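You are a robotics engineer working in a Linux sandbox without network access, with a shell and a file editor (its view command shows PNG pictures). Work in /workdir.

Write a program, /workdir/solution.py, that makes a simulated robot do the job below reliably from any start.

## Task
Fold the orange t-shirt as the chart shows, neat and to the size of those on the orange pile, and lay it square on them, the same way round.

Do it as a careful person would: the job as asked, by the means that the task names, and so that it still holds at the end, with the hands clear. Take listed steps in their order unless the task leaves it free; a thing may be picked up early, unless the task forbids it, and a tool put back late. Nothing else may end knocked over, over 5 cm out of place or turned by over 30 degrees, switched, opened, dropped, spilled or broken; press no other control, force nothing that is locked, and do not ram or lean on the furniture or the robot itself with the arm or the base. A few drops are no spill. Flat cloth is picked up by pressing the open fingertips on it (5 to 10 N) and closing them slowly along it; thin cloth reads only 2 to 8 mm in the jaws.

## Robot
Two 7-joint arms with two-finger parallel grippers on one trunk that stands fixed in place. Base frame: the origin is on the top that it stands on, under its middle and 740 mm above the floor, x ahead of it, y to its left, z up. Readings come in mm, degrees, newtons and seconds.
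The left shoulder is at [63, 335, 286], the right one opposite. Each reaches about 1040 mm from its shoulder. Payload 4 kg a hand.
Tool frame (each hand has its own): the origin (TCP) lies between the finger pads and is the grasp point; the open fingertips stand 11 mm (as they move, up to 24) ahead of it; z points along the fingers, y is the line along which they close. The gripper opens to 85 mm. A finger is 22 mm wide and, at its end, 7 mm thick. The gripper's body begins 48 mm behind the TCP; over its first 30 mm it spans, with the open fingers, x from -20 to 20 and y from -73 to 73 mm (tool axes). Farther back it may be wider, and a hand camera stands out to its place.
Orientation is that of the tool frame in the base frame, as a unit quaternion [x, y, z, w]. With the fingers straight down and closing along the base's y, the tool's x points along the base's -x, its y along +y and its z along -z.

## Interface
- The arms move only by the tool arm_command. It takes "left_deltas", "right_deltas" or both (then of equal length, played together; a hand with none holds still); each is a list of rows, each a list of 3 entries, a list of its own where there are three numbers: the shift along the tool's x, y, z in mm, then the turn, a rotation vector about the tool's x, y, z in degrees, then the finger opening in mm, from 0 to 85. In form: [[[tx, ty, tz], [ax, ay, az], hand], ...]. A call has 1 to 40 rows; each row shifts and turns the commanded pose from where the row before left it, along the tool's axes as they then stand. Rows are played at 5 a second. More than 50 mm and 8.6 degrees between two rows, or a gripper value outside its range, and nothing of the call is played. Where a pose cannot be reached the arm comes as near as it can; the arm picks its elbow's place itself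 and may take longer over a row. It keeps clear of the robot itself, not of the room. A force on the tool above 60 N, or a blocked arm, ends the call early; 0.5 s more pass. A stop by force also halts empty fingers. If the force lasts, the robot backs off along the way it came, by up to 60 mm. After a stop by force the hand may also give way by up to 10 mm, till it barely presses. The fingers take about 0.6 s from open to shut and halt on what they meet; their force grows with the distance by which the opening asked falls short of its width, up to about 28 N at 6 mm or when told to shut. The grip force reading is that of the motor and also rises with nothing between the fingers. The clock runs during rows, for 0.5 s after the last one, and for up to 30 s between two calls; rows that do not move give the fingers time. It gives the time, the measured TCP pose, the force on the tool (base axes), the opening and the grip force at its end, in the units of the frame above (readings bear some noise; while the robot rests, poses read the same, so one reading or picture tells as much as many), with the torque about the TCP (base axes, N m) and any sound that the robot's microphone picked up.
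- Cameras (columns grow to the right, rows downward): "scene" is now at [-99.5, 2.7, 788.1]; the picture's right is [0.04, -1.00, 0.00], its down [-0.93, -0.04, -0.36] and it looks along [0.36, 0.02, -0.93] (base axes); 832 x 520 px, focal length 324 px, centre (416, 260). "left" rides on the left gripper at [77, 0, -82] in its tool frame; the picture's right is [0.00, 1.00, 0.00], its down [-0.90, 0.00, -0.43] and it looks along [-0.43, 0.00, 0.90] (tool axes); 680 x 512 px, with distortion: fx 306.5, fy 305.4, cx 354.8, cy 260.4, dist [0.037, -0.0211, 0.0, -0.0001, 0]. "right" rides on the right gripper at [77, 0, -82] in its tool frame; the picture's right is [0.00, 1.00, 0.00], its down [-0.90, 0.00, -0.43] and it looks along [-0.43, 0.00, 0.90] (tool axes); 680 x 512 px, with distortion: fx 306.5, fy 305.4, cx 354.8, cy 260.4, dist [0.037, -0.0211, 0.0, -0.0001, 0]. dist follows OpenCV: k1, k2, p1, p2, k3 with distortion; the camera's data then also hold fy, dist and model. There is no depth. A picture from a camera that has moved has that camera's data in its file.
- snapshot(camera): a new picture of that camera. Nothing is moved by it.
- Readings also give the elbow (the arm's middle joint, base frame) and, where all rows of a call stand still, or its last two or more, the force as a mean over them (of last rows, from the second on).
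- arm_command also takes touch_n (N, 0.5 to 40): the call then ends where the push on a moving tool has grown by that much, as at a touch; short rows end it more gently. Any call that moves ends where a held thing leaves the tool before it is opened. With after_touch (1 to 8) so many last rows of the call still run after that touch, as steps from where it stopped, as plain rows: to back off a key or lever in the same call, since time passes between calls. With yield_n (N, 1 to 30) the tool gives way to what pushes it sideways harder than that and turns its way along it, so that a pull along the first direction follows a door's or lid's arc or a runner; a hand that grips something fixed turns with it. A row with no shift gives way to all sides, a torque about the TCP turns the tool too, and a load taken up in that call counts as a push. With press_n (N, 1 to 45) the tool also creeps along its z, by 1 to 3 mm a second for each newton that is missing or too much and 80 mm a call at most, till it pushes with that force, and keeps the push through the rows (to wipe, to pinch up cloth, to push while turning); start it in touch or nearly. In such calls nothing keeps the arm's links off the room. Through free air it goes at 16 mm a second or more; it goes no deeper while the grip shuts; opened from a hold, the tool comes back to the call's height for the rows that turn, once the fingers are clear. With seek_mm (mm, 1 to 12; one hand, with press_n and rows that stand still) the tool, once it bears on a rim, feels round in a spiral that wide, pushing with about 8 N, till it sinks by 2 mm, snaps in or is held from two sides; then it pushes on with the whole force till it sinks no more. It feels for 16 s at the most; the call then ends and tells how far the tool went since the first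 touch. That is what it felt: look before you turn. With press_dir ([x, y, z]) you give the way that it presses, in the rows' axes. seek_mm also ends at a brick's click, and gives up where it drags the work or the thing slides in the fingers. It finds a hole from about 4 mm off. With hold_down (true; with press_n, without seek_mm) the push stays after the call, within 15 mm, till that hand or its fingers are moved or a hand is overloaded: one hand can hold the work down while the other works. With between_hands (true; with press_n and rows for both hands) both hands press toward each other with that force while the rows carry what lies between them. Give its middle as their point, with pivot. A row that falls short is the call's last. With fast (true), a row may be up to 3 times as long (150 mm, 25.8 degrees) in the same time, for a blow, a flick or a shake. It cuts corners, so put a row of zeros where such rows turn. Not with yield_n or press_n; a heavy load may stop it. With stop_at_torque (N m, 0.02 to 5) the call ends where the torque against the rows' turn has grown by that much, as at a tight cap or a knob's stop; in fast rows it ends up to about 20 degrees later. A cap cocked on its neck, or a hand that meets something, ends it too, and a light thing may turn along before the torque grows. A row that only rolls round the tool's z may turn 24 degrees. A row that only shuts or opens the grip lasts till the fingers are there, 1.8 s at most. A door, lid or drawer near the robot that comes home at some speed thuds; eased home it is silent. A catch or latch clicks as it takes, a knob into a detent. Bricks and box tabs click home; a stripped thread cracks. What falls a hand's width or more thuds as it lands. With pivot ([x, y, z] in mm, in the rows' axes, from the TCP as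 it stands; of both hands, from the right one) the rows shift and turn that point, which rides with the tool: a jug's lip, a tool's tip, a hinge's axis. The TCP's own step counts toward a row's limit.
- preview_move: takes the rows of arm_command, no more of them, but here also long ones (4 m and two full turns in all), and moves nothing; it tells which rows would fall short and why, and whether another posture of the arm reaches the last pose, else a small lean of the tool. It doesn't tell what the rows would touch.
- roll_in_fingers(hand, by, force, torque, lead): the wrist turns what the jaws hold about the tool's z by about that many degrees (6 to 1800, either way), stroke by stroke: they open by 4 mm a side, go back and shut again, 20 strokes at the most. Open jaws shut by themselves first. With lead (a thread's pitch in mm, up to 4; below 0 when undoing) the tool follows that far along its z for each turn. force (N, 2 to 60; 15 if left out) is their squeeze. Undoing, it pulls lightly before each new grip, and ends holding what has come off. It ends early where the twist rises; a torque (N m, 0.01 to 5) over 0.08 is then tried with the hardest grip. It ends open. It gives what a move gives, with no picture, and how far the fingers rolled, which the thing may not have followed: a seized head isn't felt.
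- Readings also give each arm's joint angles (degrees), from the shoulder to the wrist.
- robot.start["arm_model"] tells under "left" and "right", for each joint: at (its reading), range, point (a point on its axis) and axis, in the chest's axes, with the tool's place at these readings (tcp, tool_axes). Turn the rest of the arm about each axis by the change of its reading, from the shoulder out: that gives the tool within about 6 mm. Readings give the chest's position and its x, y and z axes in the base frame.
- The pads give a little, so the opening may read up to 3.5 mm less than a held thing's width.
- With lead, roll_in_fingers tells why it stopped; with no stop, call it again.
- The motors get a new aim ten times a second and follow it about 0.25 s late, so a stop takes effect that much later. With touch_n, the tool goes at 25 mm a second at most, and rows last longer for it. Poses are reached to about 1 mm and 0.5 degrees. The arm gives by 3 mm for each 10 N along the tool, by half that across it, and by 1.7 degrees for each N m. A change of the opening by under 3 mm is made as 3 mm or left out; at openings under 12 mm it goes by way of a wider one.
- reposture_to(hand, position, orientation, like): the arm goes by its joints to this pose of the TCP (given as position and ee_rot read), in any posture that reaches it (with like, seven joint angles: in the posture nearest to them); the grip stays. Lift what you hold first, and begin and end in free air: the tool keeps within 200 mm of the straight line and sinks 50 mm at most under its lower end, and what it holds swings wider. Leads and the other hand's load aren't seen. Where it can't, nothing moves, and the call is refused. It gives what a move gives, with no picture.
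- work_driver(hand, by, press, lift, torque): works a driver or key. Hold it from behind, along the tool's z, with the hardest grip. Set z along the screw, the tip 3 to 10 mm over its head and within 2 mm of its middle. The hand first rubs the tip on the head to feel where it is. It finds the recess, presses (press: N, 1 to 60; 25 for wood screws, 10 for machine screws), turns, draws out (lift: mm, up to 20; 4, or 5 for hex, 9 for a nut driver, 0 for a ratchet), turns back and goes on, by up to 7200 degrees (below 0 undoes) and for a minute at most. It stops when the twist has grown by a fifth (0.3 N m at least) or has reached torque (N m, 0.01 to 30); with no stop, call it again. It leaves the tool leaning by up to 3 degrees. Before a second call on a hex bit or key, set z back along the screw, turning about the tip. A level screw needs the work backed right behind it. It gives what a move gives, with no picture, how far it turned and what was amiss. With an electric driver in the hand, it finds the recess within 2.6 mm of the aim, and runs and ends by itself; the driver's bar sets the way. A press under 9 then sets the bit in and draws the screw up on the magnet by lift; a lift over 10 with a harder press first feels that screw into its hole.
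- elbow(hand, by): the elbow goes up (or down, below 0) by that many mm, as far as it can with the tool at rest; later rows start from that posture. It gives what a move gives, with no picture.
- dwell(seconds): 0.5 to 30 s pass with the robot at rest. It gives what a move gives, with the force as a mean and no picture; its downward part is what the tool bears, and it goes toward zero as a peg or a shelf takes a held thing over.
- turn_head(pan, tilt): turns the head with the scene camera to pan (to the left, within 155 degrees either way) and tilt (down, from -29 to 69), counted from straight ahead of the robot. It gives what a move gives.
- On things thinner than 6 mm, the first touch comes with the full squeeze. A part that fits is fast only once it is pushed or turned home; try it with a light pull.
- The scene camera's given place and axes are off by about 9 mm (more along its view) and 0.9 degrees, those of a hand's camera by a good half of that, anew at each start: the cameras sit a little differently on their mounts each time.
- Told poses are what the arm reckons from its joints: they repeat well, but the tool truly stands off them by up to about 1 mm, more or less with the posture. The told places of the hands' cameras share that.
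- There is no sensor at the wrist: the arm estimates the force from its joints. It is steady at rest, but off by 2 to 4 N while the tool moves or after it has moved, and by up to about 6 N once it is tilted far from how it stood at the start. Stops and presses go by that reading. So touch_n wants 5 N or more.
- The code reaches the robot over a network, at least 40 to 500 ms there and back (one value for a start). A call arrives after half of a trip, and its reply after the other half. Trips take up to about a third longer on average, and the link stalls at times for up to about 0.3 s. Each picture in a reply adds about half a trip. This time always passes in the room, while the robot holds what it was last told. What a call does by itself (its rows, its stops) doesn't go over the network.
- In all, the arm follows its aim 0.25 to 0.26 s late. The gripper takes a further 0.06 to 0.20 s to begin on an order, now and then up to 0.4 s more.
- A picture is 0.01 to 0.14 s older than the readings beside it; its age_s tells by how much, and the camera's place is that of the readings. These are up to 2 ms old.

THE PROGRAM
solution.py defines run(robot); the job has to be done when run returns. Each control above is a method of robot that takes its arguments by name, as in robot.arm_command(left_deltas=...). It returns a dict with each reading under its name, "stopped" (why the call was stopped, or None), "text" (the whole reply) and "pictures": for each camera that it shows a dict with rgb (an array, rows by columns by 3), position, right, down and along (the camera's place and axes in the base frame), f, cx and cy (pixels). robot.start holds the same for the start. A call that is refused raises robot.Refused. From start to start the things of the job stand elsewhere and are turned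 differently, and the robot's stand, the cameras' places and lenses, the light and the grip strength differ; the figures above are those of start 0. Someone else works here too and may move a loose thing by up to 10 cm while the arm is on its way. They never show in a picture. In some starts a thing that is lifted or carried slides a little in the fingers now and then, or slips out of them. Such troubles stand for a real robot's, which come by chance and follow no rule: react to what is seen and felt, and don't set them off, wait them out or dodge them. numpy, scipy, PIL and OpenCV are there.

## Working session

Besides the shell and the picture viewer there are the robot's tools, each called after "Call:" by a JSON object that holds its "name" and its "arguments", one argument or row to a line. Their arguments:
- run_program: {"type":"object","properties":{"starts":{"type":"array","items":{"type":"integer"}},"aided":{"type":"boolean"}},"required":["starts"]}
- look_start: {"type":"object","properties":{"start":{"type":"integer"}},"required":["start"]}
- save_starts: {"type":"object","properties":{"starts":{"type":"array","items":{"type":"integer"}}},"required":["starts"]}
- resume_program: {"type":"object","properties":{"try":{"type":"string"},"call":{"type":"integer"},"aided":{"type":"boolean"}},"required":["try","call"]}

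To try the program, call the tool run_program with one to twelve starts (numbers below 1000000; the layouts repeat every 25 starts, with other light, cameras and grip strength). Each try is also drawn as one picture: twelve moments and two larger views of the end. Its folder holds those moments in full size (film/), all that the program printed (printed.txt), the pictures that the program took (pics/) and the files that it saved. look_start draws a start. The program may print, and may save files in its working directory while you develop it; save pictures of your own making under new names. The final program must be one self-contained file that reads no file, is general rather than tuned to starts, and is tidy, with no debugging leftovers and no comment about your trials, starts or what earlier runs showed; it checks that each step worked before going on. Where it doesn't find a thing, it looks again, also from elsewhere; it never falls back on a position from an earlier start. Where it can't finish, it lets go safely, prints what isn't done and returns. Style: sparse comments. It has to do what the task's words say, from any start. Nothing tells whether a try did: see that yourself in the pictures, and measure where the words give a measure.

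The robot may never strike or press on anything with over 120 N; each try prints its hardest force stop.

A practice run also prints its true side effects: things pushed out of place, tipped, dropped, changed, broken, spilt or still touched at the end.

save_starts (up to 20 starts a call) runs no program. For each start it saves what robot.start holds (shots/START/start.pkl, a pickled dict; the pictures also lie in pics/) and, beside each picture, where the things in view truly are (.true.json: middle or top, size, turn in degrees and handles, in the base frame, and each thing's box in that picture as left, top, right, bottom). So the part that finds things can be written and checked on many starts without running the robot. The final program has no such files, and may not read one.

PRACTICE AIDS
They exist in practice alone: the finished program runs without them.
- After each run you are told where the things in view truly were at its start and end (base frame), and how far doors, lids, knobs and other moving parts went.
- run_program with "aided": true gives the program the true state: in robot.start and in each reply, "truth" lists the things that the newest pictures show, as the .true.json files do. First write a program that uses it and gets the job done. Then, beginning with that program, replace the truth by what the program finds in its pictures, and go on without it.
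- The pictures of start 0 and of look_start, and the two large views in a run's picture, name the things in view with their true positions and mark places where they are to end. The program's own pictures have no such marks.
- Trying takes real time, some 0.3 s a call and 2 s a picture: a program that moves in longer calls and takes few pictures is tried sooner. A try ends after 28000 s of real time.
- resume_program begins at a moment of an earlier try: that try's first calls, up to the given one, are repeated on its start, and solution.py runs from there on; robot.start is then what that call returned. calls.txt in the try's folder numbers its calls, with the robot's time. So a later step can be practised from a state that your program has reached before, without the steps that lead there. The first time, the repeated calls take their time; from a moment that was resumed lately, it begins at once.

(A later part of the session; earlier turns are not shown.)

View /workdir/pics/t.png

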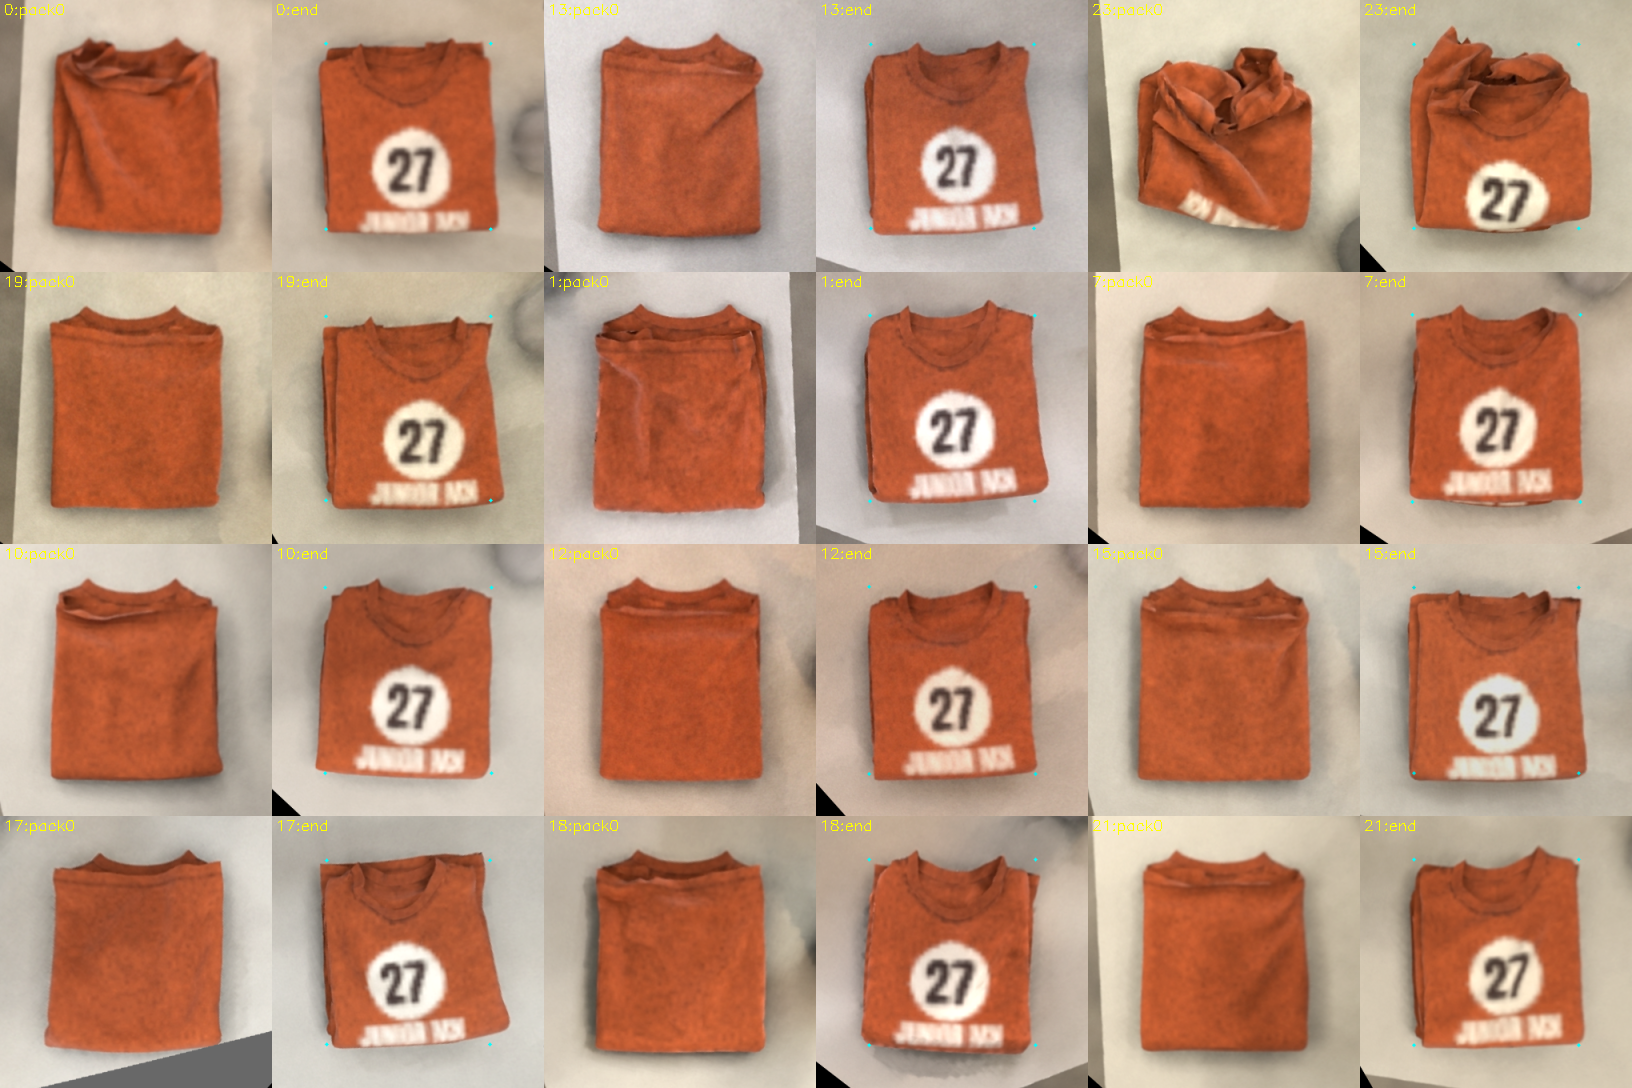

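```bash
cd /workdir; python3 - <<'E'
import cv2,numpy as np
ims=[]
for s in (0,13,19,1,7,10,12,15,17,18,21,23):
    b=cv2.imread(f'runs/025_start{s}/o_side.png'); m=(b[...,2].astype(int)-b[...,1]>40)
    ys,xs=np.nonzero(m); cy,cx=int(np.median(ys)),int(np.median(xs))
    a=cv2.getRectSubPix(b,(400,260),(cx,cy-20)); a=np.clip(a*(185/np.percentile(b[...,2][m],70)),0,255).astype(np.uint8); cv2.putText(a,str(s),(3,14),0,.5,(0,255,255),1); ims.append(a)
cv2.imwrite('pics/s.png',np.vstack([np.hstack(ims[i:i+4]) for i in (0,4,8)]))
E
python3 dev/grid.py 025 23,17,0 start,flat,drag,half,strip,moved 0.62 1 "(40,440,60,500)"; grep -n -A28 "STEP fold_side(1" runs/025_start23/log.txt | cut -c1-170
```

```text
76:STEP fold_side(1,) at 205.6
77-side 1 [47,179] -59 [[20,167],[379,259]]
78-take 115 {'right': '[190,252,8,121,-10,17]', 'left': '[462,-27,6,121,4,-7]'}
79-t=209.5 r=1403  | l [427,188,249,157,2,-4] e1/0 F[1,-1,0] w36.4 | r [271,-60,249,135,-6,10] e1/0 F[0,-1,0] w35.9
80-t=212.7 r=1433  | l [461,-29,55,121,4,-7] e2/0 F[1,-2,-2] w36.4 | r [189,252,58,121,-10,17] e1/0 F[1,-2,-1] w35.9
81-   elbow left [78,53] 1.1 [30,42,-15,94,12,38,9]
82-   elbow right [83,60] 1.2 [59,46,-17,90,-6,34,-124]
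83-t=216.7 r=1495  | l [461,-27,7,120,4,-7] e1/0 F[0,-2,0] w36.4 | r [188,253,10,121,-10,17] e2/0 F[0,-1,-2] w35.9
84-t=220.3 r=1596  | r [185,258,6,121,-10,18] e6/0 F[-4,-1,8] w3.6 | l [461,-29,5,120,4,-7] e2/0 F[1,-2,8] w1.6
85-t=224.8 r=1691  | l [227,-165,20,121,-4,-5] e5/0 F[1,-2,2] w0.8 | r [115,204,13,124,6,17] e8/0 F[-1,0,2] w3.6
86-RETRY fold_side the cloth slipped from the fingers
87-t=226.9 r=1733 stopped in row 9 (left hand): the held thing left the tool; the commanded pose is now the measured one | l [364,-85,102,120,5,-2] e140/5 F[1,-2,1] w0.0 
88-   !! [48,36,-12,94,14,47,-6] [76,43,-3,98,-5,24,-133] [364,-85,102,120,5,-2,158,233,33,121,0,16] ['stopped in row 9 (left hand): the held thing left the tool; the com
89-t=229.5 r=1755  | l [373,-79,19,120,5,-4] e1/0 F[1,-2,1] w26.8 | r [167,238,24,121,-1,19] e0/0 F[-2,-2,0] w27.6
90-t=231.1 r=1771  | l [409,-58,20,120,5,-4] e1/0 F[0,0,2] w26.8 | r [203,259,25,121,-1,20] e0/0 F[0,0,0] w27.6
91-t=233.7 r=1783  | l [396,175,251,157,3,-3] e1/1 F[-1,-2,0] w26.8 | r [280,-59,252,136,-1,13] e1/0 F[-1,1,-2] w27.6
92-t=236.4 r=1786  | l [380,479,330,205,0,0] e1/0 F[0,0,1] w26.8 | r [380,-478,333,155,0,0] e3/0 F[-1,-1,-2] w27.6
93-side 1 [25,143] -53 [[20,198],[371,132]]
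94-take 190 {'left': '[184,250,8,127,-12,16]', 'right': '[347,-80,4,127,0,0]'}
95-t=242.6 r=1792  | l [269,348,250,160,-7,9] e1/0 F[0,-1,0] w35.9 | r [361,-251,252,139,0,0] e1/0 F[-1,0,0] w36.4
96-t=245.1 r=1795  | l [185,250,58,127,-12,16] e1/0 F[-1,-2,-1] w35.9 | r [348,-80,54,127,0,0] e1/0 F[-1,0,-1] w36.4
97-   elbow left [77,54] 1.2 [26,25,-20,139,18,38,-8]
98-t=247.2 r=1800  | l [184,250,8,127,-12,16] e0/0 F[-1,0,0] w35.9 | r [347,-80,6,127,0,0] e1/0 F[-2,2,4] w36.9
99-t=250.6 r=1827  | l [184,250,7,127,-12,16] e1/0 F[-2,0,8] w2.1 | r [347,-80,6,127,0,0] e2/0 F[-2,-2,8] w2.9
100-t=253.7 r=1852  | l [64,159,17,127,12,12] e3/0 F[-2,0,-1] w2.1 | r [333,-90,22,127,12,9] e3/0 F[-1,1,-1] w2.9
101-t=254.7 r=1860  | l [56,154,11,127,12,12] e1/1 F[1,-1,4] w26.0 | r [325,-95,14,127,12,9] e1/0 F[0,1,0] w26.0
102-t=256.9 r=1878  | l [23,129,11,135,4,7] e1/0 F[0,-1,1] w26.0 | r [291,-121,15,127,9,6] e0/0 F[-1,0,0] w26.0
103-t=259.0 r=1889  | l [98,203,172,150,3,6] e1/0 F[1,-1,0] w26.0 | r [310,-195,173,133,7,5] e1/1 F[0,-1,-1] w26.0
104-t=261.3 r=1892  | l [229,330,284,175,1,3] e1/0 F[1,0,1] w26.0 | r [342,-327,283,143,4,3] e0/0 F[-1,-1,0] w26.0
```

View /workdir/pics/s.png

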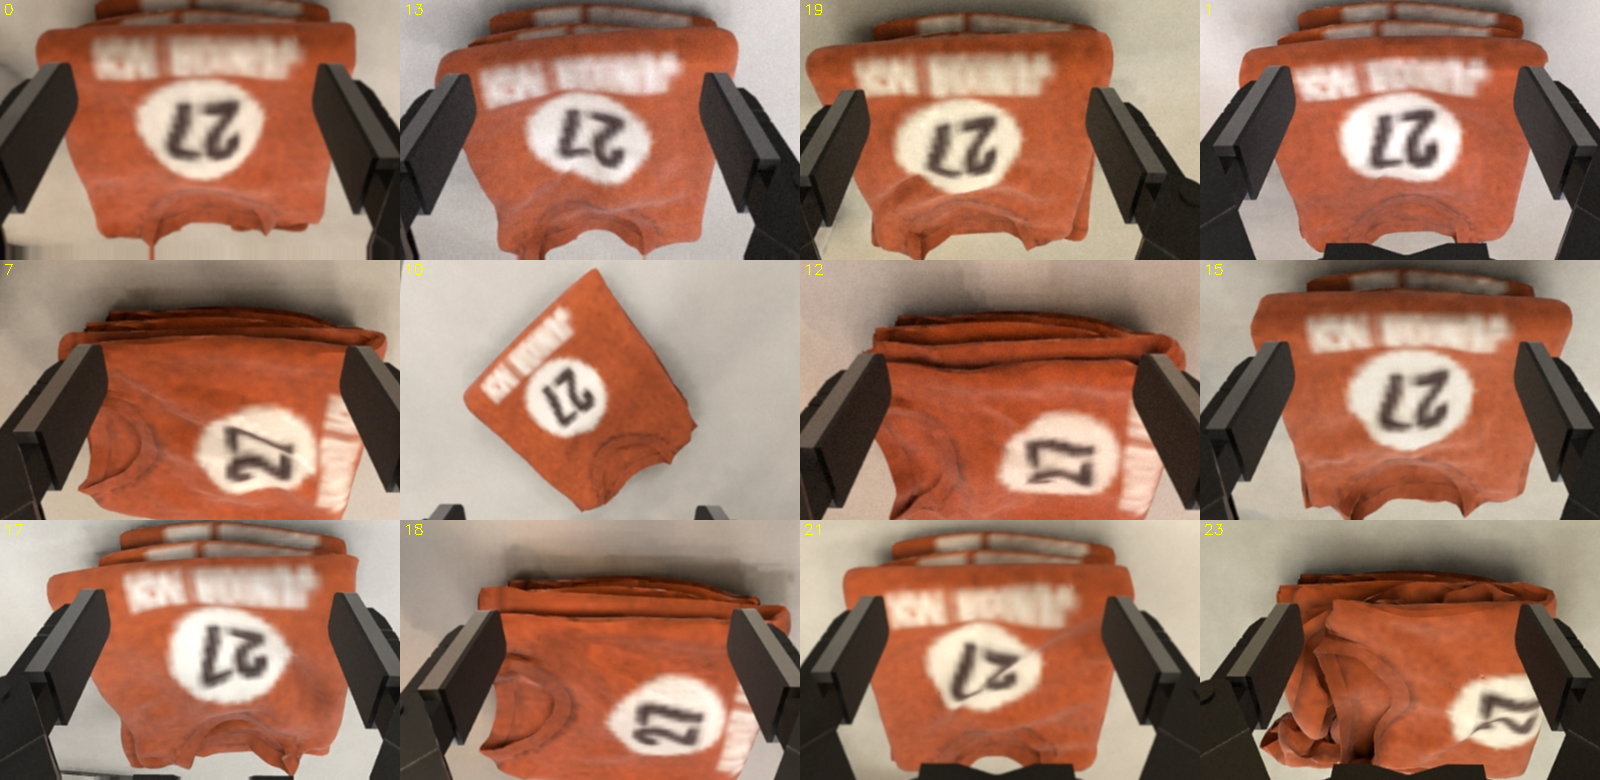

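View /workdir/pics/t.png

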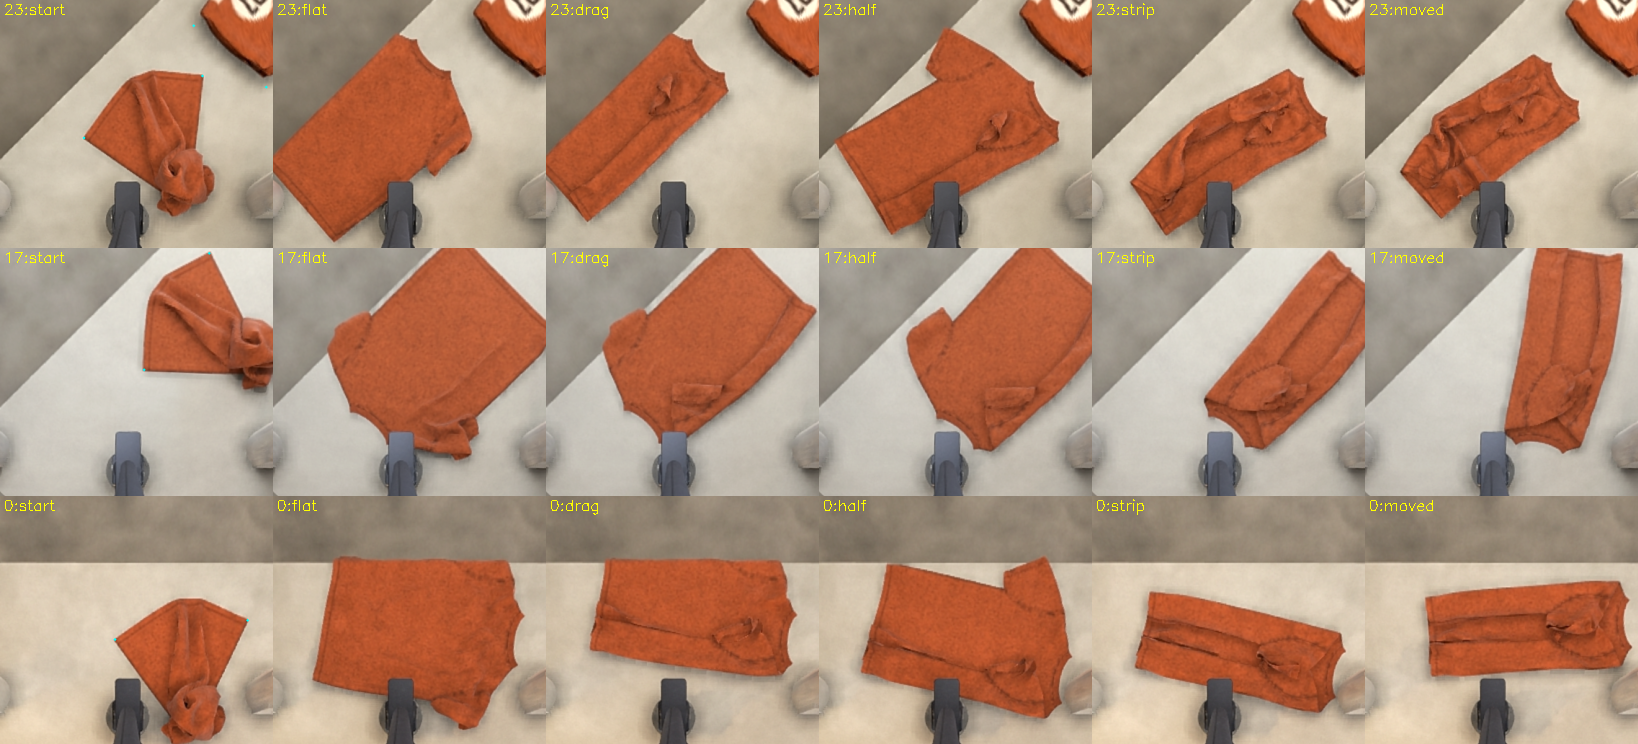

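```bash
cd /workdir; ls pics | head -50; for s in 0 13 19 1 7 10 12 15 17 18 21; do echo "== $s"; grep -A16 "^pack \[" runs/025_start$s/log.txt | grep -E "^take|^##" | cut -c1-150;  done | head -70; cat dev/fin.py
```

```text
a.png
b.png
chart.png
m0.png
m12.png
m18.png
m6.png
maps.png
s.png
t.png
t1.png
t2.png
== 0
take 603 {'right': '[314,80,11,102,-16,-3]', 'left': '[289,236,13,102,-13,-15]'}
## up t=0 [[260, 116, 110], [248, 201, 107], [205, 135, 63], [205, 156, 52]] [249, 155, 95] top 130.0 c [[224, 241, 104], [73, 220, 13], [103, 18, 12]
## hang t=0 [[296, -522, 294], [269, -435, 298], [250, -504, 214], [255, -479, 215]] [280, -481, 279] top 310.0 c [[237, -391, 264], [215, -407, 207],
== 13
take 377 {'right': '[354,-133,11,94,-16,-1]', 'left': '[351,25,13,94,-15,-13]'}
## up t=0 [[293, -90, 115], [300, -18, 108], [262, -125, 46], [275, -87, 73]] [302, -47, 93] top 122.0 c [[286, 44, 100], [138, 40, 20], [138, -156, 6
## hang t=0 [[384, -540, 301], [366, -463, 299], [384, -570, 212], [374, -539, 249]] [379, -496, 281] top 311.0 c [[354, -417, 130], [313, -420, 98], 
## laid t=0 [[168, -612, 80], [152, -538, 76], [227, -622, 52], [187, -599, 51]] [167, -566, 67] top 90.0 c [[286, -427, 52], [111, -486, 53], [182, -
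== 19
take 406 {'right': '[307,-134,11,119,-14,-8]', 'left': '[235,6,13,119,-8,-18]'}
## up t=0 [[244, -135, 116], [187, -39, 101], [207, -159, 39], [177, -119, 39]] [219, -83, 91] top 121.0 c [[169, 4, 108], [21, -78, 14], [124, -255, 
## hang t=0 [[299, -645, 299], [319, -529, 287], [284, -637, 178], [289, -586, 184]] [316, -588, 278] top 303.0 c [[313, -478, 284], [246, -684, 93], 
== 1
take 287 {'right': '[354,27,11,192,3,-16]', 'left': '[190,-11,11,12,3,-16]'}
## up t=0 [[323, -50, 107], [244, -60, 116], [319, -84, 38], [256, -98, 38]] [284, -40, 102] top 124.0 c [[183, -75, 110], [222, -233, 9], [421, -173,
## hang t=0 [[674, -287, 290], [596, -243, 306], [664, -287, 214], [603, -257, 205]] [645, -257, 295] top 315.0 c [[553, -208, 113], [539, -247, 225],
== 7
take 422 {'right': '[350,-97,11,87,-16,1]', 'left': '[364,59,13,87,-17,-11]'}
## up t=0 [[297, -64, 118], [314, 35, 111], [246, -39, 38], [273, -38, 62]] [305, -10, 94] top 124.0 c [[143, 102, 14], [130, -99, 10], [290, -107, 11
## hang t=0 [[340, -659, 303], [372, -556, 309], [333, -633, 199], [342, -633, 238]] [369, -610, 285] top 310.0 c [[387, -507, 278], [292, -700, 104],
## laid t=0 [[126, -575, 81], [173, -483, 80], [205, -578, 53], [172, -566, 51]] [159, -527, 65] top 85.0 c [[178, -421, 62], [101, -615, 80], [278, -
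== 10
take 604 {'right': '[298,-176,11,73,-15,5]', 'left': '[352,-28,13,73,-19,-7]'}
## up t=0 [[260, -113, 114], [285, -43, 108], [211, -121, 48], [237, -94, 66]] [276, -72, 94] top 124.0 c [[147, 69, 9], [87, -131, 24], [237, -167, 1
## hang t=0 [[298, -671, 298], [326, -594, 302], [280, -686, 211], [293, -655, 238]] [322, -633, 281] top 304.0 c [[336, -540, 251], [231, -729, 100],
== 12
take 716 {'right': '[285,-227,12,70,-14,9]', 'left': '[341,-84,13,70,-19,-6]'}
## up t=0 [[242, -177, 111], [277, -102, 112], [221, -113, 61], [209, -155, 49]] [267, -134, 93] top 117.0 c [[139, 15, 12], [68, -165, 8], [225, -219
## hang t=0 [[324, -695, 296], [345, -600, 307], [324, -633, 236], [314, -680, 223]] [348, -649, 286] top 309.0 c [[335, -549, 160], [271, -723, 89], 
== 15
take 503 {'right': '[329,-171,11,84,-16,2]', 'left': '[351,-15,13,84,-17,-10]'}
## up t=0 [[278, -139, 113], [287, -41, 100], [232, -132, 39], [243, -90, 46]] [288, -82, 99] top 119.0 c [[125, 39, 8], [111, -170, 17], [261, -186, 
## hang t=0 [[361, -575, 300], [324, -480, 284], [347, -573, 191], [327, -537, 205]] [344, -518, 286] top 306.0 c [[296, -423, 282], [269, -446, 87], 
## laid t=0 [[147, -660, 83], [117, -567, 69], [213, -621, 49], [186, -589, 50]] [136, -601, 70] top 88.0 c [[260, -440, 47], [78, -510, 57], [161, -7
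== 17
take 907 {'right': '[374,-76,12,181,-4,-16]', 'left': '[221,-88,14,181,12,-16]'}
## up t=0 [[351, -138, 110], [250, -143, 100], [295, -170, 58], [257, -199, 44]] [299, -136, 96] top 129.0 c [[199, -144, 122], [185, -303, 9], [397, 
## hang t=0 [[767, -441, 295], [688, -364, 293], [722, -414, 239], [690, -390, 208]] [740, -401, 282] top 316.0 c [[636, -331, 121], [622, -374, 149],
## laid t=0 [[619, -622, 76], [547, -533, 77], [610, -557, 52], [595, -505, 53]] [593, -576, 70] top 99.0 c [[586, -376, 49], [502, -506, 67], [653, -
== 18
take 739 {'right': '[302,-176,12,73,-14,8]', 'left': '[350,-31,13,73,-19,-7]'}
## up t=0 [[259, -129, 120], [288, -42, 107], [213, -138, 41], [234, -83, 55]] [275, -89, 92] top 125.0 c [[146, 59, 10], [87, -137, 14], [242, -176, 
## hang t=0 [[357, -697, 305], [393, -599, 303], [349, -705, 204], [357, -658, 218]] [382, -658, 287] top 308.0 c [[402, -545, 277], [311, -751, 103],
## laid t=0 [[140, -614, 85], [184, -527, 79], [205, -650, 51], [216, -605, 50]] [171, -579, 66] top 87.0 c [[194, -466, 61], [112, -661, 85], [290, -
== 21
take 342 {'right': '[357,-169,11,105,-15,-4]', 'left': '[321,-16,13,105,-12,-16]'}
## up t=0 [[293, -138, 115], [276, -69, 106], [262, -174, 46], [261, -129, 61]] [286, -97, 94] top 120.0 c [[255, -3, 113], [101, -45, 14], [146, -239
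## hang t=0 [[409, -569, 301], [395, -492, 297], [404, -591, 218], [395, -553, 235]] [407, -525, 282] top 306.0 c [[405, -444, 201], [360, -440, 100],
## laid t=0 [[178, -604, 79], [171, -530, 77], [237, -615, 51], [217, -579, 52]] [183, -560, 66] top 85.0 c [[335, -432, 46], [151, -464, 54], [176, -
import sys,re,numpy as np,json,os
# fin.py run starts tags : truth in the pile's frame
L=json.load(open('/workdir/dev/layouts.json'))
for s in sys.argv[2].split(','):
    f=f'/workdir/runs/{sys.argv[1]}_start{s}/log.txt'
    if not os.path.exists(f): continue
    for l in open(f):
        m=re.match(r'## (\w+) t=\S+ (\[\[.*?\]\]) (\[.*?\]) top (\S+) c (.*)',l)
        if not m or m[1] not in sys.argv[3].split(','): continue
        own,neck,top,c=np.array(eval(m[2])),np.array(eval(m[3])),m[4],np.array(eval(m[5]))
        l=L[str(int(s)%25)]; mid=np.array(l['pile']); a=np.radians(l['pyaw']+90); u=np.array([np.cos(a),np.sin(a)])
        v=np.array([-u[1],u[0]]); g=lambda P:' '.join('(%d,%d,%d)'%((p[:2]-mid)@u,(p[:2]-mid)@v,p[2]) for p in P)
        print(s,m[1],'top',top,'hem',g(own[:2]),'cuff',g(own[2:]),'neck',g([neck]),'box',g(c))
```

View /workdir/pics/chart.png

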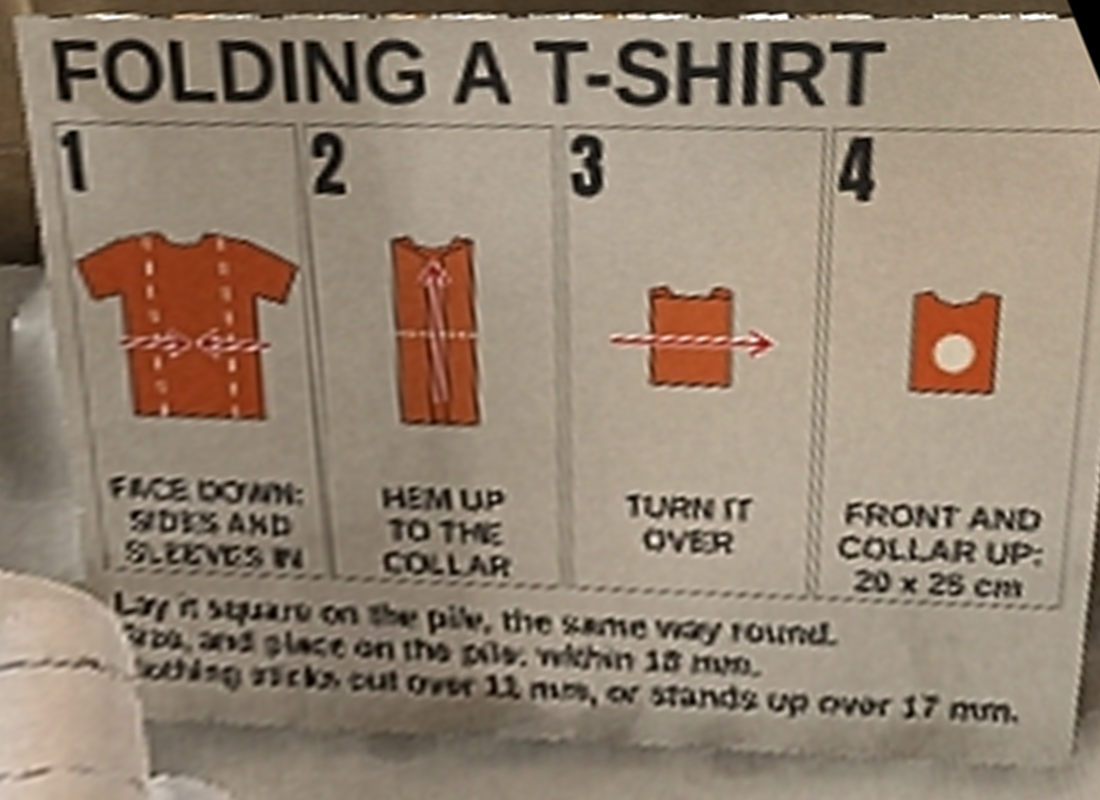

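```bash
cd /workdir; python3 dev/fin.py 025 0,13,19,1,7,10,12,15,17,18,21 hang,end | cut -c1-200; for s in 13 19 17 1 7 18; do echo "== $s"; grep -A14 "^left behind" runs/025_start$s/log.txt | grep -E "^t=" | cut -c1-150 | head -5;  done
```

```text
0 hang top 310.0 hem (-177,43,294) (-178,-47,298) cuff (-138,12,214) (-151,-9,215) neck (-174,0,279) box (-161,-98,264) (-135,-90,207) (-118,106,100) (-169,105,277)
0 end top 73.0 hem (112,34,56) (114,-36,54) cuff (13,6,46) (13,-14,51) neck (101,2,50) box (-115,-104,53) (116,-94,54) (114,92,45) (-116,100,55)
13 hang top 311.0 hem (-165,38,301) (-173,-39,299) cuff (-155,67,212) (-156,34,249) neck (-174,-4,281) box (-177,-87,130) (-137,-97,98) (-125,100,107) (-164,100,161)
13 end top 80.0 hem (99,35,58) (105,-31,57) cuff (9,65,51) (40,31,52) neck (102,-6,49) box (-110,-100,52) (115,-97,47) (101,94,52) (-116,99,44)
19 hang top 303.0 hem (-161,58,299) (-162,-59,287) cuff (-145,52,178) (-142,1,184) neck (-169,0,278) box (-148,-108,284) (-114,105,93) (-160,110,288) (-160,-108,282)
19 end top 76.0 hem (104,50,52) (94,-58,59) cuff (-24,39,50) (-21,-9,50) neck (96,-8,48) box (106,-109,49) (104,100,43) (-120,94,43) (-115,-116,55)
1 hang top 315.0 hem (-151,43,290) (-160,-46,306) cuff (-147,33,214) (-150,-34,205) neck (-167,4,295) box (-174,-99,113) (-133,-96,225) (-119,105,101) (-154,113,271)
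1 end top 77.0 hem (100,38,50) (111,-42,54) cuff (13,32,50) (3,-34,50) neck (114,2,50) box (-105,-109,51) (111,-105,47) (111,94,47) (-103,104,45)
7 hang top 310.0 hem (-160,56,303) (-153,-51,309) cuff (-144,34,199) (-153,31,238) neck (-170,0,285) box (-150,-102,278) (-130,111,104) (-167,106,117) (-172,-96,265)
7 end top 82.0 hem (108,49,53) (112,-39,55) cuff (0,29,53) (34,29,50) neck (109,-6,49) box (112,-97,45) (116,99,43) (-103,108,48) (-113,-101,50)
10 hang top 304.0 hem (-160,37,298) (-156,-44,302) cuff (-149,58,211) (-149,24,238) neck (-167,-7,281) box (-144,-98,251) (-121,116,100) (-157,111,149) (-186,-80,211)
10 end top 79.0 hem (104,31,51) (102,-42,54) cuff (9,54,51) (32,22,51) neck (108,-13,50) box (104,-106,42) (108,92,52) (-106,114,65) (-120,-97,44)
12 hang top 309.0 hem (-157,51,296) (-151,-45,307) cuff (-140,-7,236) (-143,39,223) neck (-167,0,286) box (-127,-91,160) (-114,93,89) (-149,104,287) (-178,-84,160)
12 end top 79.0 hem (92,46,63) (106,-33,53) cuff (32,-8,46) (13,38,51) neck (102,6,61) box (103,-93,50) (93,99,54) (-122,96,44) (-114,-96,53)
15 hang top 306.0 hem (-162,61,300) (-165,-40,284) cuff (-150,54,191) (-146,13,205) neck (-169,2,286) box (-162,-103,282) (-128,-93,87) (-117,111,95) (-154,111,278)
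15 end top 81.0 hem (108,51,56) (88,-37,60) cuff (-8,46,49) (3,6,50) neck (93,-4,59) box (-122,-102,46) (99,-103,59) (106,102,49) (-113,108,56)
17 hang top 316.0 hem (-160,55,295) (-170,-54,293) cuff (-153,3,239) (-151,-36,208) neck (-174,9,282) box (-163,-115,121) (-121,-99,149) (-118,99,106) (-172,101,204)
17 end top 76.0 hem (101,55,55) (116,-42,56) cuff (28,6,53) (-3,-38,53) neck (100,13,47) box (-97,-126,47) (126,-94,43) (116,107,47) (-115,94,51)
18 hang top 308.0 hem (-160,49,305) (-160,-55,303) cuff (-155,59,204) (-147,12,218) neck (-170,3,287) box (-150,-109,277) (-135,115,103) (-172,110,132) (-185,-79,230)
18 end top 74.0 hem (108,39,52) (103,-47,58) cuff (-1,56,51) (2,10,50) neck (104,-7,50) box (96,-112,47) (118,96,44) (-104,115,41) (-125,-91,44)
21 hang top 306.0 hem (-163,41,301) (-162,-36,297) cuff (-154,62,218) (-152,23,235) neck (-168,-1,282) box (-180,-81,201) (-137,-93,100) (-123,105,96) (-161,101,166)
21 end top 78.0 hem (104,32,57) (108,-34,54) cuff (14,56,51) (29,18,52) neck (107,-6,49) box (-112,-106,48) (108,-107,51) (103,95,53) (-115,94,52)
== 13
t=443.0 r=2458  | l [238,-132,282,99,-3,-7] e2/0 F[0,-2,1] w7.6 | r [260,-293,282,98,-4,1] e1/1 F[0,2,1] w9.2
t=446.5 r=2512  | l [343,-433,280,108,11,-27] e2/0 F[0,-1,-1] w7.2 | r [395,-588,281,108,3,3] e3/0 F[-1,2,1] w8.8
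t=453.6 r=2625  | l [128,-504,65,108,-10,-25] e2/0 F[2,-1,2] w7.6 | r [182,-658,62,108,20,5] e1/0 F[2,2,4] w8.8
t=457.8 r=2688  | l [114,-509,66,108,-13,-26] e1/1 F[-1,2,0] w36.4 | r [167,-663,54,108,20,5] e1/0 F[1,0,2] w36.0
t=459.6 r=2709  | l [125,-487,110,108,-12,-26] e0/0 F[-1,1,1] w36.4 | r [128,-676,54,108,20,5] e1/0 F[1,-1,1] w36.0
== 19
t=436.9 r=2470  | l [259,-202,282,108,1,-13] e1/1 F[-2,-1,0] w7.2 | r [309,-357,282,108,-3,-6] e0/0 F[2,1,0] w7.2
t=440.5 r=2522  | l [316,-512,280,80,13,-38] e2/0 F[-2,-2,1] w6.7 | r [288,-675,281,80,4,-5] e1/0 F[2,1,1] w6.7
t=446.3 r=2620  | l [94,-475,64,80,-18,-20] e3/1 F[1,-1,4] w7.2 | r [69,-634,60,80,16,-2] e2/0 F[2,1,3] w7.2
t=448.7 r=2664  | l [80,-471,64,80,-21,-19] e2/0 F[0,-2,1] w34.3 | r [54,-632,51,80,16,-2] e1/0 F[3,-1,2] w34.1
t=450.2 r=2680  | l [97,-456,107,80,-23,-19] e1/0 F[-1,0,-1] w34.1 | r [13,-625,52,80,16,-2] e0/0 F[3,-1,1] w34.1
== 17
t=402.1 r=2469  | l [666,-360,281,140,35,-32] e2/0 F[2,-1,-1] w7.6 | r [788,-460,286,140,18,-1] e4/0 F[-1,2,0] w6.8
t=408.9 r=2585  | l [524,-529,67,140,32,-43] e4/0 F[4,-1,1] w7.6 | r [638,-638,62,140,10,11] e1/1 F[-2,4,2] w6.8
t=410.6 r=2617  | l [513,-539,67,140,32,-45] e3/0 F[1,1,-1] w35.6 | r [629,-650,52,140,10,11] e0/1 F[1,2,1] w35.3
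t=412.2 r=2638  | l [486,-571,72,140,34,-51] e1/0 F[2,2,0] w35.6 | r [602,-683,53,140,10,11] e1/0 F[1,2,1] w34.7
t=415.8 r=2652  | l [435,-79,263,170,18,-27] e1/0 F[1,0,0] w35.6 | r [497,-587,264,147,6,6] e1/0 F[2,1,-1] w34.7
== 1
t=406.0 r=2496  | l [559,-231,283,-25,20,-8] e1/0 F[2,-1,-1] w7.9 | r [719,-304,282,155,6,-1] e1/0 F[-2,0,0] w6.9
t=412.9 r=2606  | l [463,-435,63,-25,21,-21] e1/0 F[3,-2,2] w7.9 | r [621,-511,63,155,6,13] e1/0 F[-2,3,4] w6.9
t=416.2 r=2659  | l [455,-449,65,-25,22,-23] e1/0 F[1,-2,-1] w36.0 | r [614,-524,52,155,6,13] e1/0 F[0,2,3] w36.0
t=417.8 r=2676  | l [437,-486,69,-25,24,-28] e1/0 F[2,-1,0] w36.0 | r [596,-563,53,155,6,13] e0/0 F[0,1,1] w36.0
t=422.5 r=2688  | l [411,-5,275,90,12,-14] e2/0 F[0,0,0] w36.0 | r [488,-521,261,155,3,7] e0/0 F[0,0,1] w36.0
== 7
t=472.0 r=2582  | l [272,-156,278,80,-4,-10] e1/0 F[0,1,0] w8.1 | r [244,-316,280,80,-4,-2] e1/0 F[0,1,-1] w8.1
t=476.1 r=2640  | l [382,-535,277,68,16,-45] e3/0 F[0,0,0] w7.8 | r [324,-687,280,69,3,-3] e1/0 F[1,0,-1] w8.1
t=485.2 r=2752  | l [171,-451,59,68,-2,-16] e2/0 F[0,-2,2] w8.1 | r [118,-605,58,68,18,-6] e2/1 F[6,-1,4] w8.5
t=487.7 r=2786  | l [157,-446,53,69,-4,-14] e1/0 F[3,1,3] w35.9 | r [103,-600,49,68,18,-6] e1/0 F[1,-1,0] w36.3
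t=490.1 r=2811  | l [121,-436,57,88,-12,-13] e1/0 F[-1,1,0] w35.9 | r [63,-586,49,68,18,-5] e1/0 F[1,-2,0] w36.3
== 18
t=459.5 r=2682  | l [294,-199,281,72,-5,-8] e1/0 F[1,0,-1] w7.1 | r [245,-351,281,71,-3,3] e0/0 F[0,2,-1] w8.4
t=463.4 r=2732  | l [396,-579,281,69,19,-54] e1/0 F[-1,-2,-1] w7.1 | r [341,-729,280,69,4,0] e2/0 F[0,3,1] w8.4
t=471.4 r=2818  | l [185,-499,62,69,1,-24] e2/0 F[1,0,2] w7.1 | r [130,-647,60,69,17,-6] e1/0 F[1,0,2] w8.4
t=473.0 r=2836  | l [171,-493,54,69,0,-24] e2/0 F[0,-1,0] w36.4 | r [116,-642,52,69,17,-5] e1/1 F[0,1,2] w36.4
t=474.6 r=2850  | l [133,-479,59,69,-9,-20] e1/0 F[0,1,0] w36.4 | r [77,-627,52,69,18,-5] e1/1 F[0,-1,1] w36.4
```

```bash
cd /workdir; for r in 024 025; do for d in runs/${r}_start*; do echo -n "${d#runs/} "; for t in flat drag half strip moved pack end; do echo -n "$t:$(grep "^## $t" $d/log.txt | grep -o 'top [0-9]*' | cut -c5- | tr '\n' '/') "; done; echo; done; done; python3 dev/grid.py 025 0,13,19,1,7,10,12,15,17,18,21,23 moved 0.9 4 "(60,400,60,500)"
```

```text
024_start0 flat: drag: half: strip: moved: pack: end: 
024_start11 flat:26/ drag:30/ half:29/ strip:28/ moved:29/ pack:49/44/ end:114/ 
024_start13 flat:26/ drag:32/ half:31/ strip:29/ moved:29/49/48/ pack: end: 
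024_start16 flat:30/ drag:27/ half:27/ strip:32/ moved:32/ pack:40/39/ end:106/ 
024_start2 flat:22/ drag:24/ half:24/ strip:32/ moved:32/ pack:47/46/ end:100/ 
024_start20 flat:21/ drag:26/ half:26/ strip:26/ moved:26/ pack:37/34/ end:106/ 
024_start23 flat:26/ drag:29/ half:26/ strip:30/ moved:30/43/54/ pack: end: 
024_start3 flat:26/ drag:26/ half:26/ strip:34/ moved:34/ pack:47/40/ end:79/ 
024_start4 flat:26/ drag:38/ half:37/ strip:31/ moved:31/ pack:45/43/ end:93/ 
024_start6 flat:26/ drag:33/ half:33/ strip:40/ moved:39/ pack:39/38/ end:104/ 
024_start8 flat:22/ drag:28/ half:29/ strip:31/ moved:31/ pack:33/33/ end:78/ 
024_start9 flat:25/ drag:25/ half:25/ strip:29/ moved:29/ pack:48/45/ end:93/ 
025_start0 flat:28/ drag:32/ half:31/ strip:39/ moved:39/ pack:50/43/ end:73/ 
025_start1 flat:23/ drag:28/ half:28/ strip:30/ moved:30/ pack:41/40/ end:77/ 
025_start10 flat:22/ drag:28/ half:28/ strip:37/ moved:37/ pack:36/34/ end:79/ 
025_start12 flat:27/ drag:31/ half:31/ strip:42/ moved:42/ pack:37/38/ end:79/ 
025_start13 flat:28/ drag:25/ half:25/ strip:30/ moved:31/ pack:38/37/ end:80/ 
025_start15 flat:23/ drag:31/ half:31/ strip:29/ moved:28/ pack:35/34/ end:81/ 
025_start17 flat:32/ drag:31/ half:31/ strip:44/ moved:44/ pack:46/42/ end:76/ 
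025_start18 flat:31/ drag:33/ half:33/ strip:29/ moved:29/ pack:32/30/ end:74/ 
025_start19 flat:30/ drag:38/ half:37/ strip:32/ moved:32/ pack:33/33/ end:76/ 
025_start21 flat:26/ drag:30/ half:30/ strip:33/ moved:33/ pack:33/31/ end:78/ 
025_start23 flat:27/ drag:32/ half:32/ strip:35/ moved:34/42/ pack:67/63/ end:94/ 
025_start7 flat:24/ drag:27/ half:27/ strip:40/ moved:40/ pack:34/33/ end:82/ 
```

View /workdir/pics/t.png

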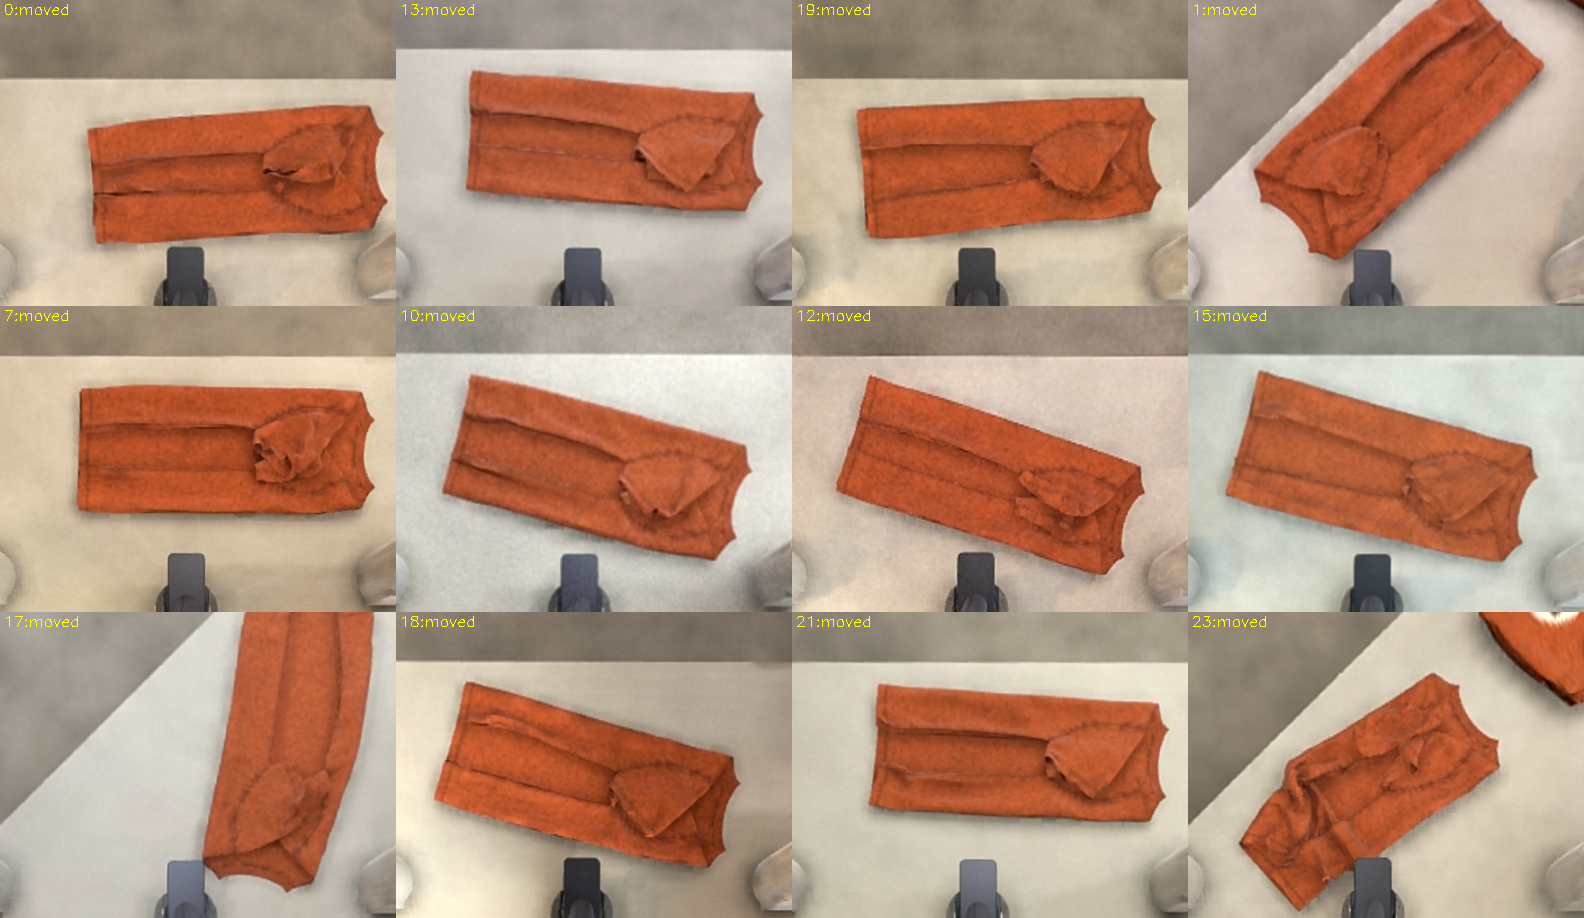

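```bash
cd /workdir; python3 - <<'E'
import cv2,numpy as np
ims=[]
for s,t in ((7,82),(15,81),(13,80),(12,79),(10,79),(21,78),(1,77),(19,76),(17,76),(18,74),(0,73)):
    b=cv2.imread(f'runs/025_start{s}/o_end.png'); m=(b[...,2].astype(int)-b[...,1]>40)
    a=cv2.resize(b[25:185,40:300],None,fx=2,fy=2,interpolation=cv2.INTER_CUBIC); a=np.clip(a*(200/np.percentile(b[...,2][m],70)),0,255).astype(np.uint8); cv2.putText(a,f'{s} top {t}',(3,14),0,.5,(0,255,255),1); ims.append(a)
ims.append(ims[0]*0)
cv2.imwrite('pics/s.png',np.vstack([np.hstack(ims[i:i+3]) for i in (0,3,6,9)]))
E
ls runs/025_start7/film runs/025_start7/pics | head -70
```

```text
runs/025_start7/film:
00_0s.png
01_25s.png
02_94s.png
03_118s.png
04_155s.png
05_169s.png
06_210s.png
07_230s.png
08_269s.png
09_320s.png
10_422s.png
11_516s.png

runs/025_start7/pics:
000_left.json
000_left.png
000_right.json
000_right.png
000_scene.json
000_scene.png
008_scene.json
008_scene.png
010_right.json
010_right.png
013_right.json
013_right.png
017_right.json
017_right.png
019_right.json
019_right.png
022_right.json
022_right.png
026_left.json
026_left.png
029_left.json
029_left.png
033_left.json
033_left.png
040_scene.json
040_scene.png
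064_scene.json
064_scene.png
065_scene.json
065_scene.png
066_scene.json
066_scene.png
084_scene.json
084_scene.png
085_scene.json
085_scene.png
100_scene.json
100_scene.png
101_scene.json
101_scene.png
102_scene.json
102_scene.png
120_scene.json
120_scene.png
121_scene.json
121_scene.png
122_scene.json
122_scene.png
131_scene.json
131_scene.png
132_scene.json
132_scene.png
133_scene.json
133_scene.png
142_left.json
```

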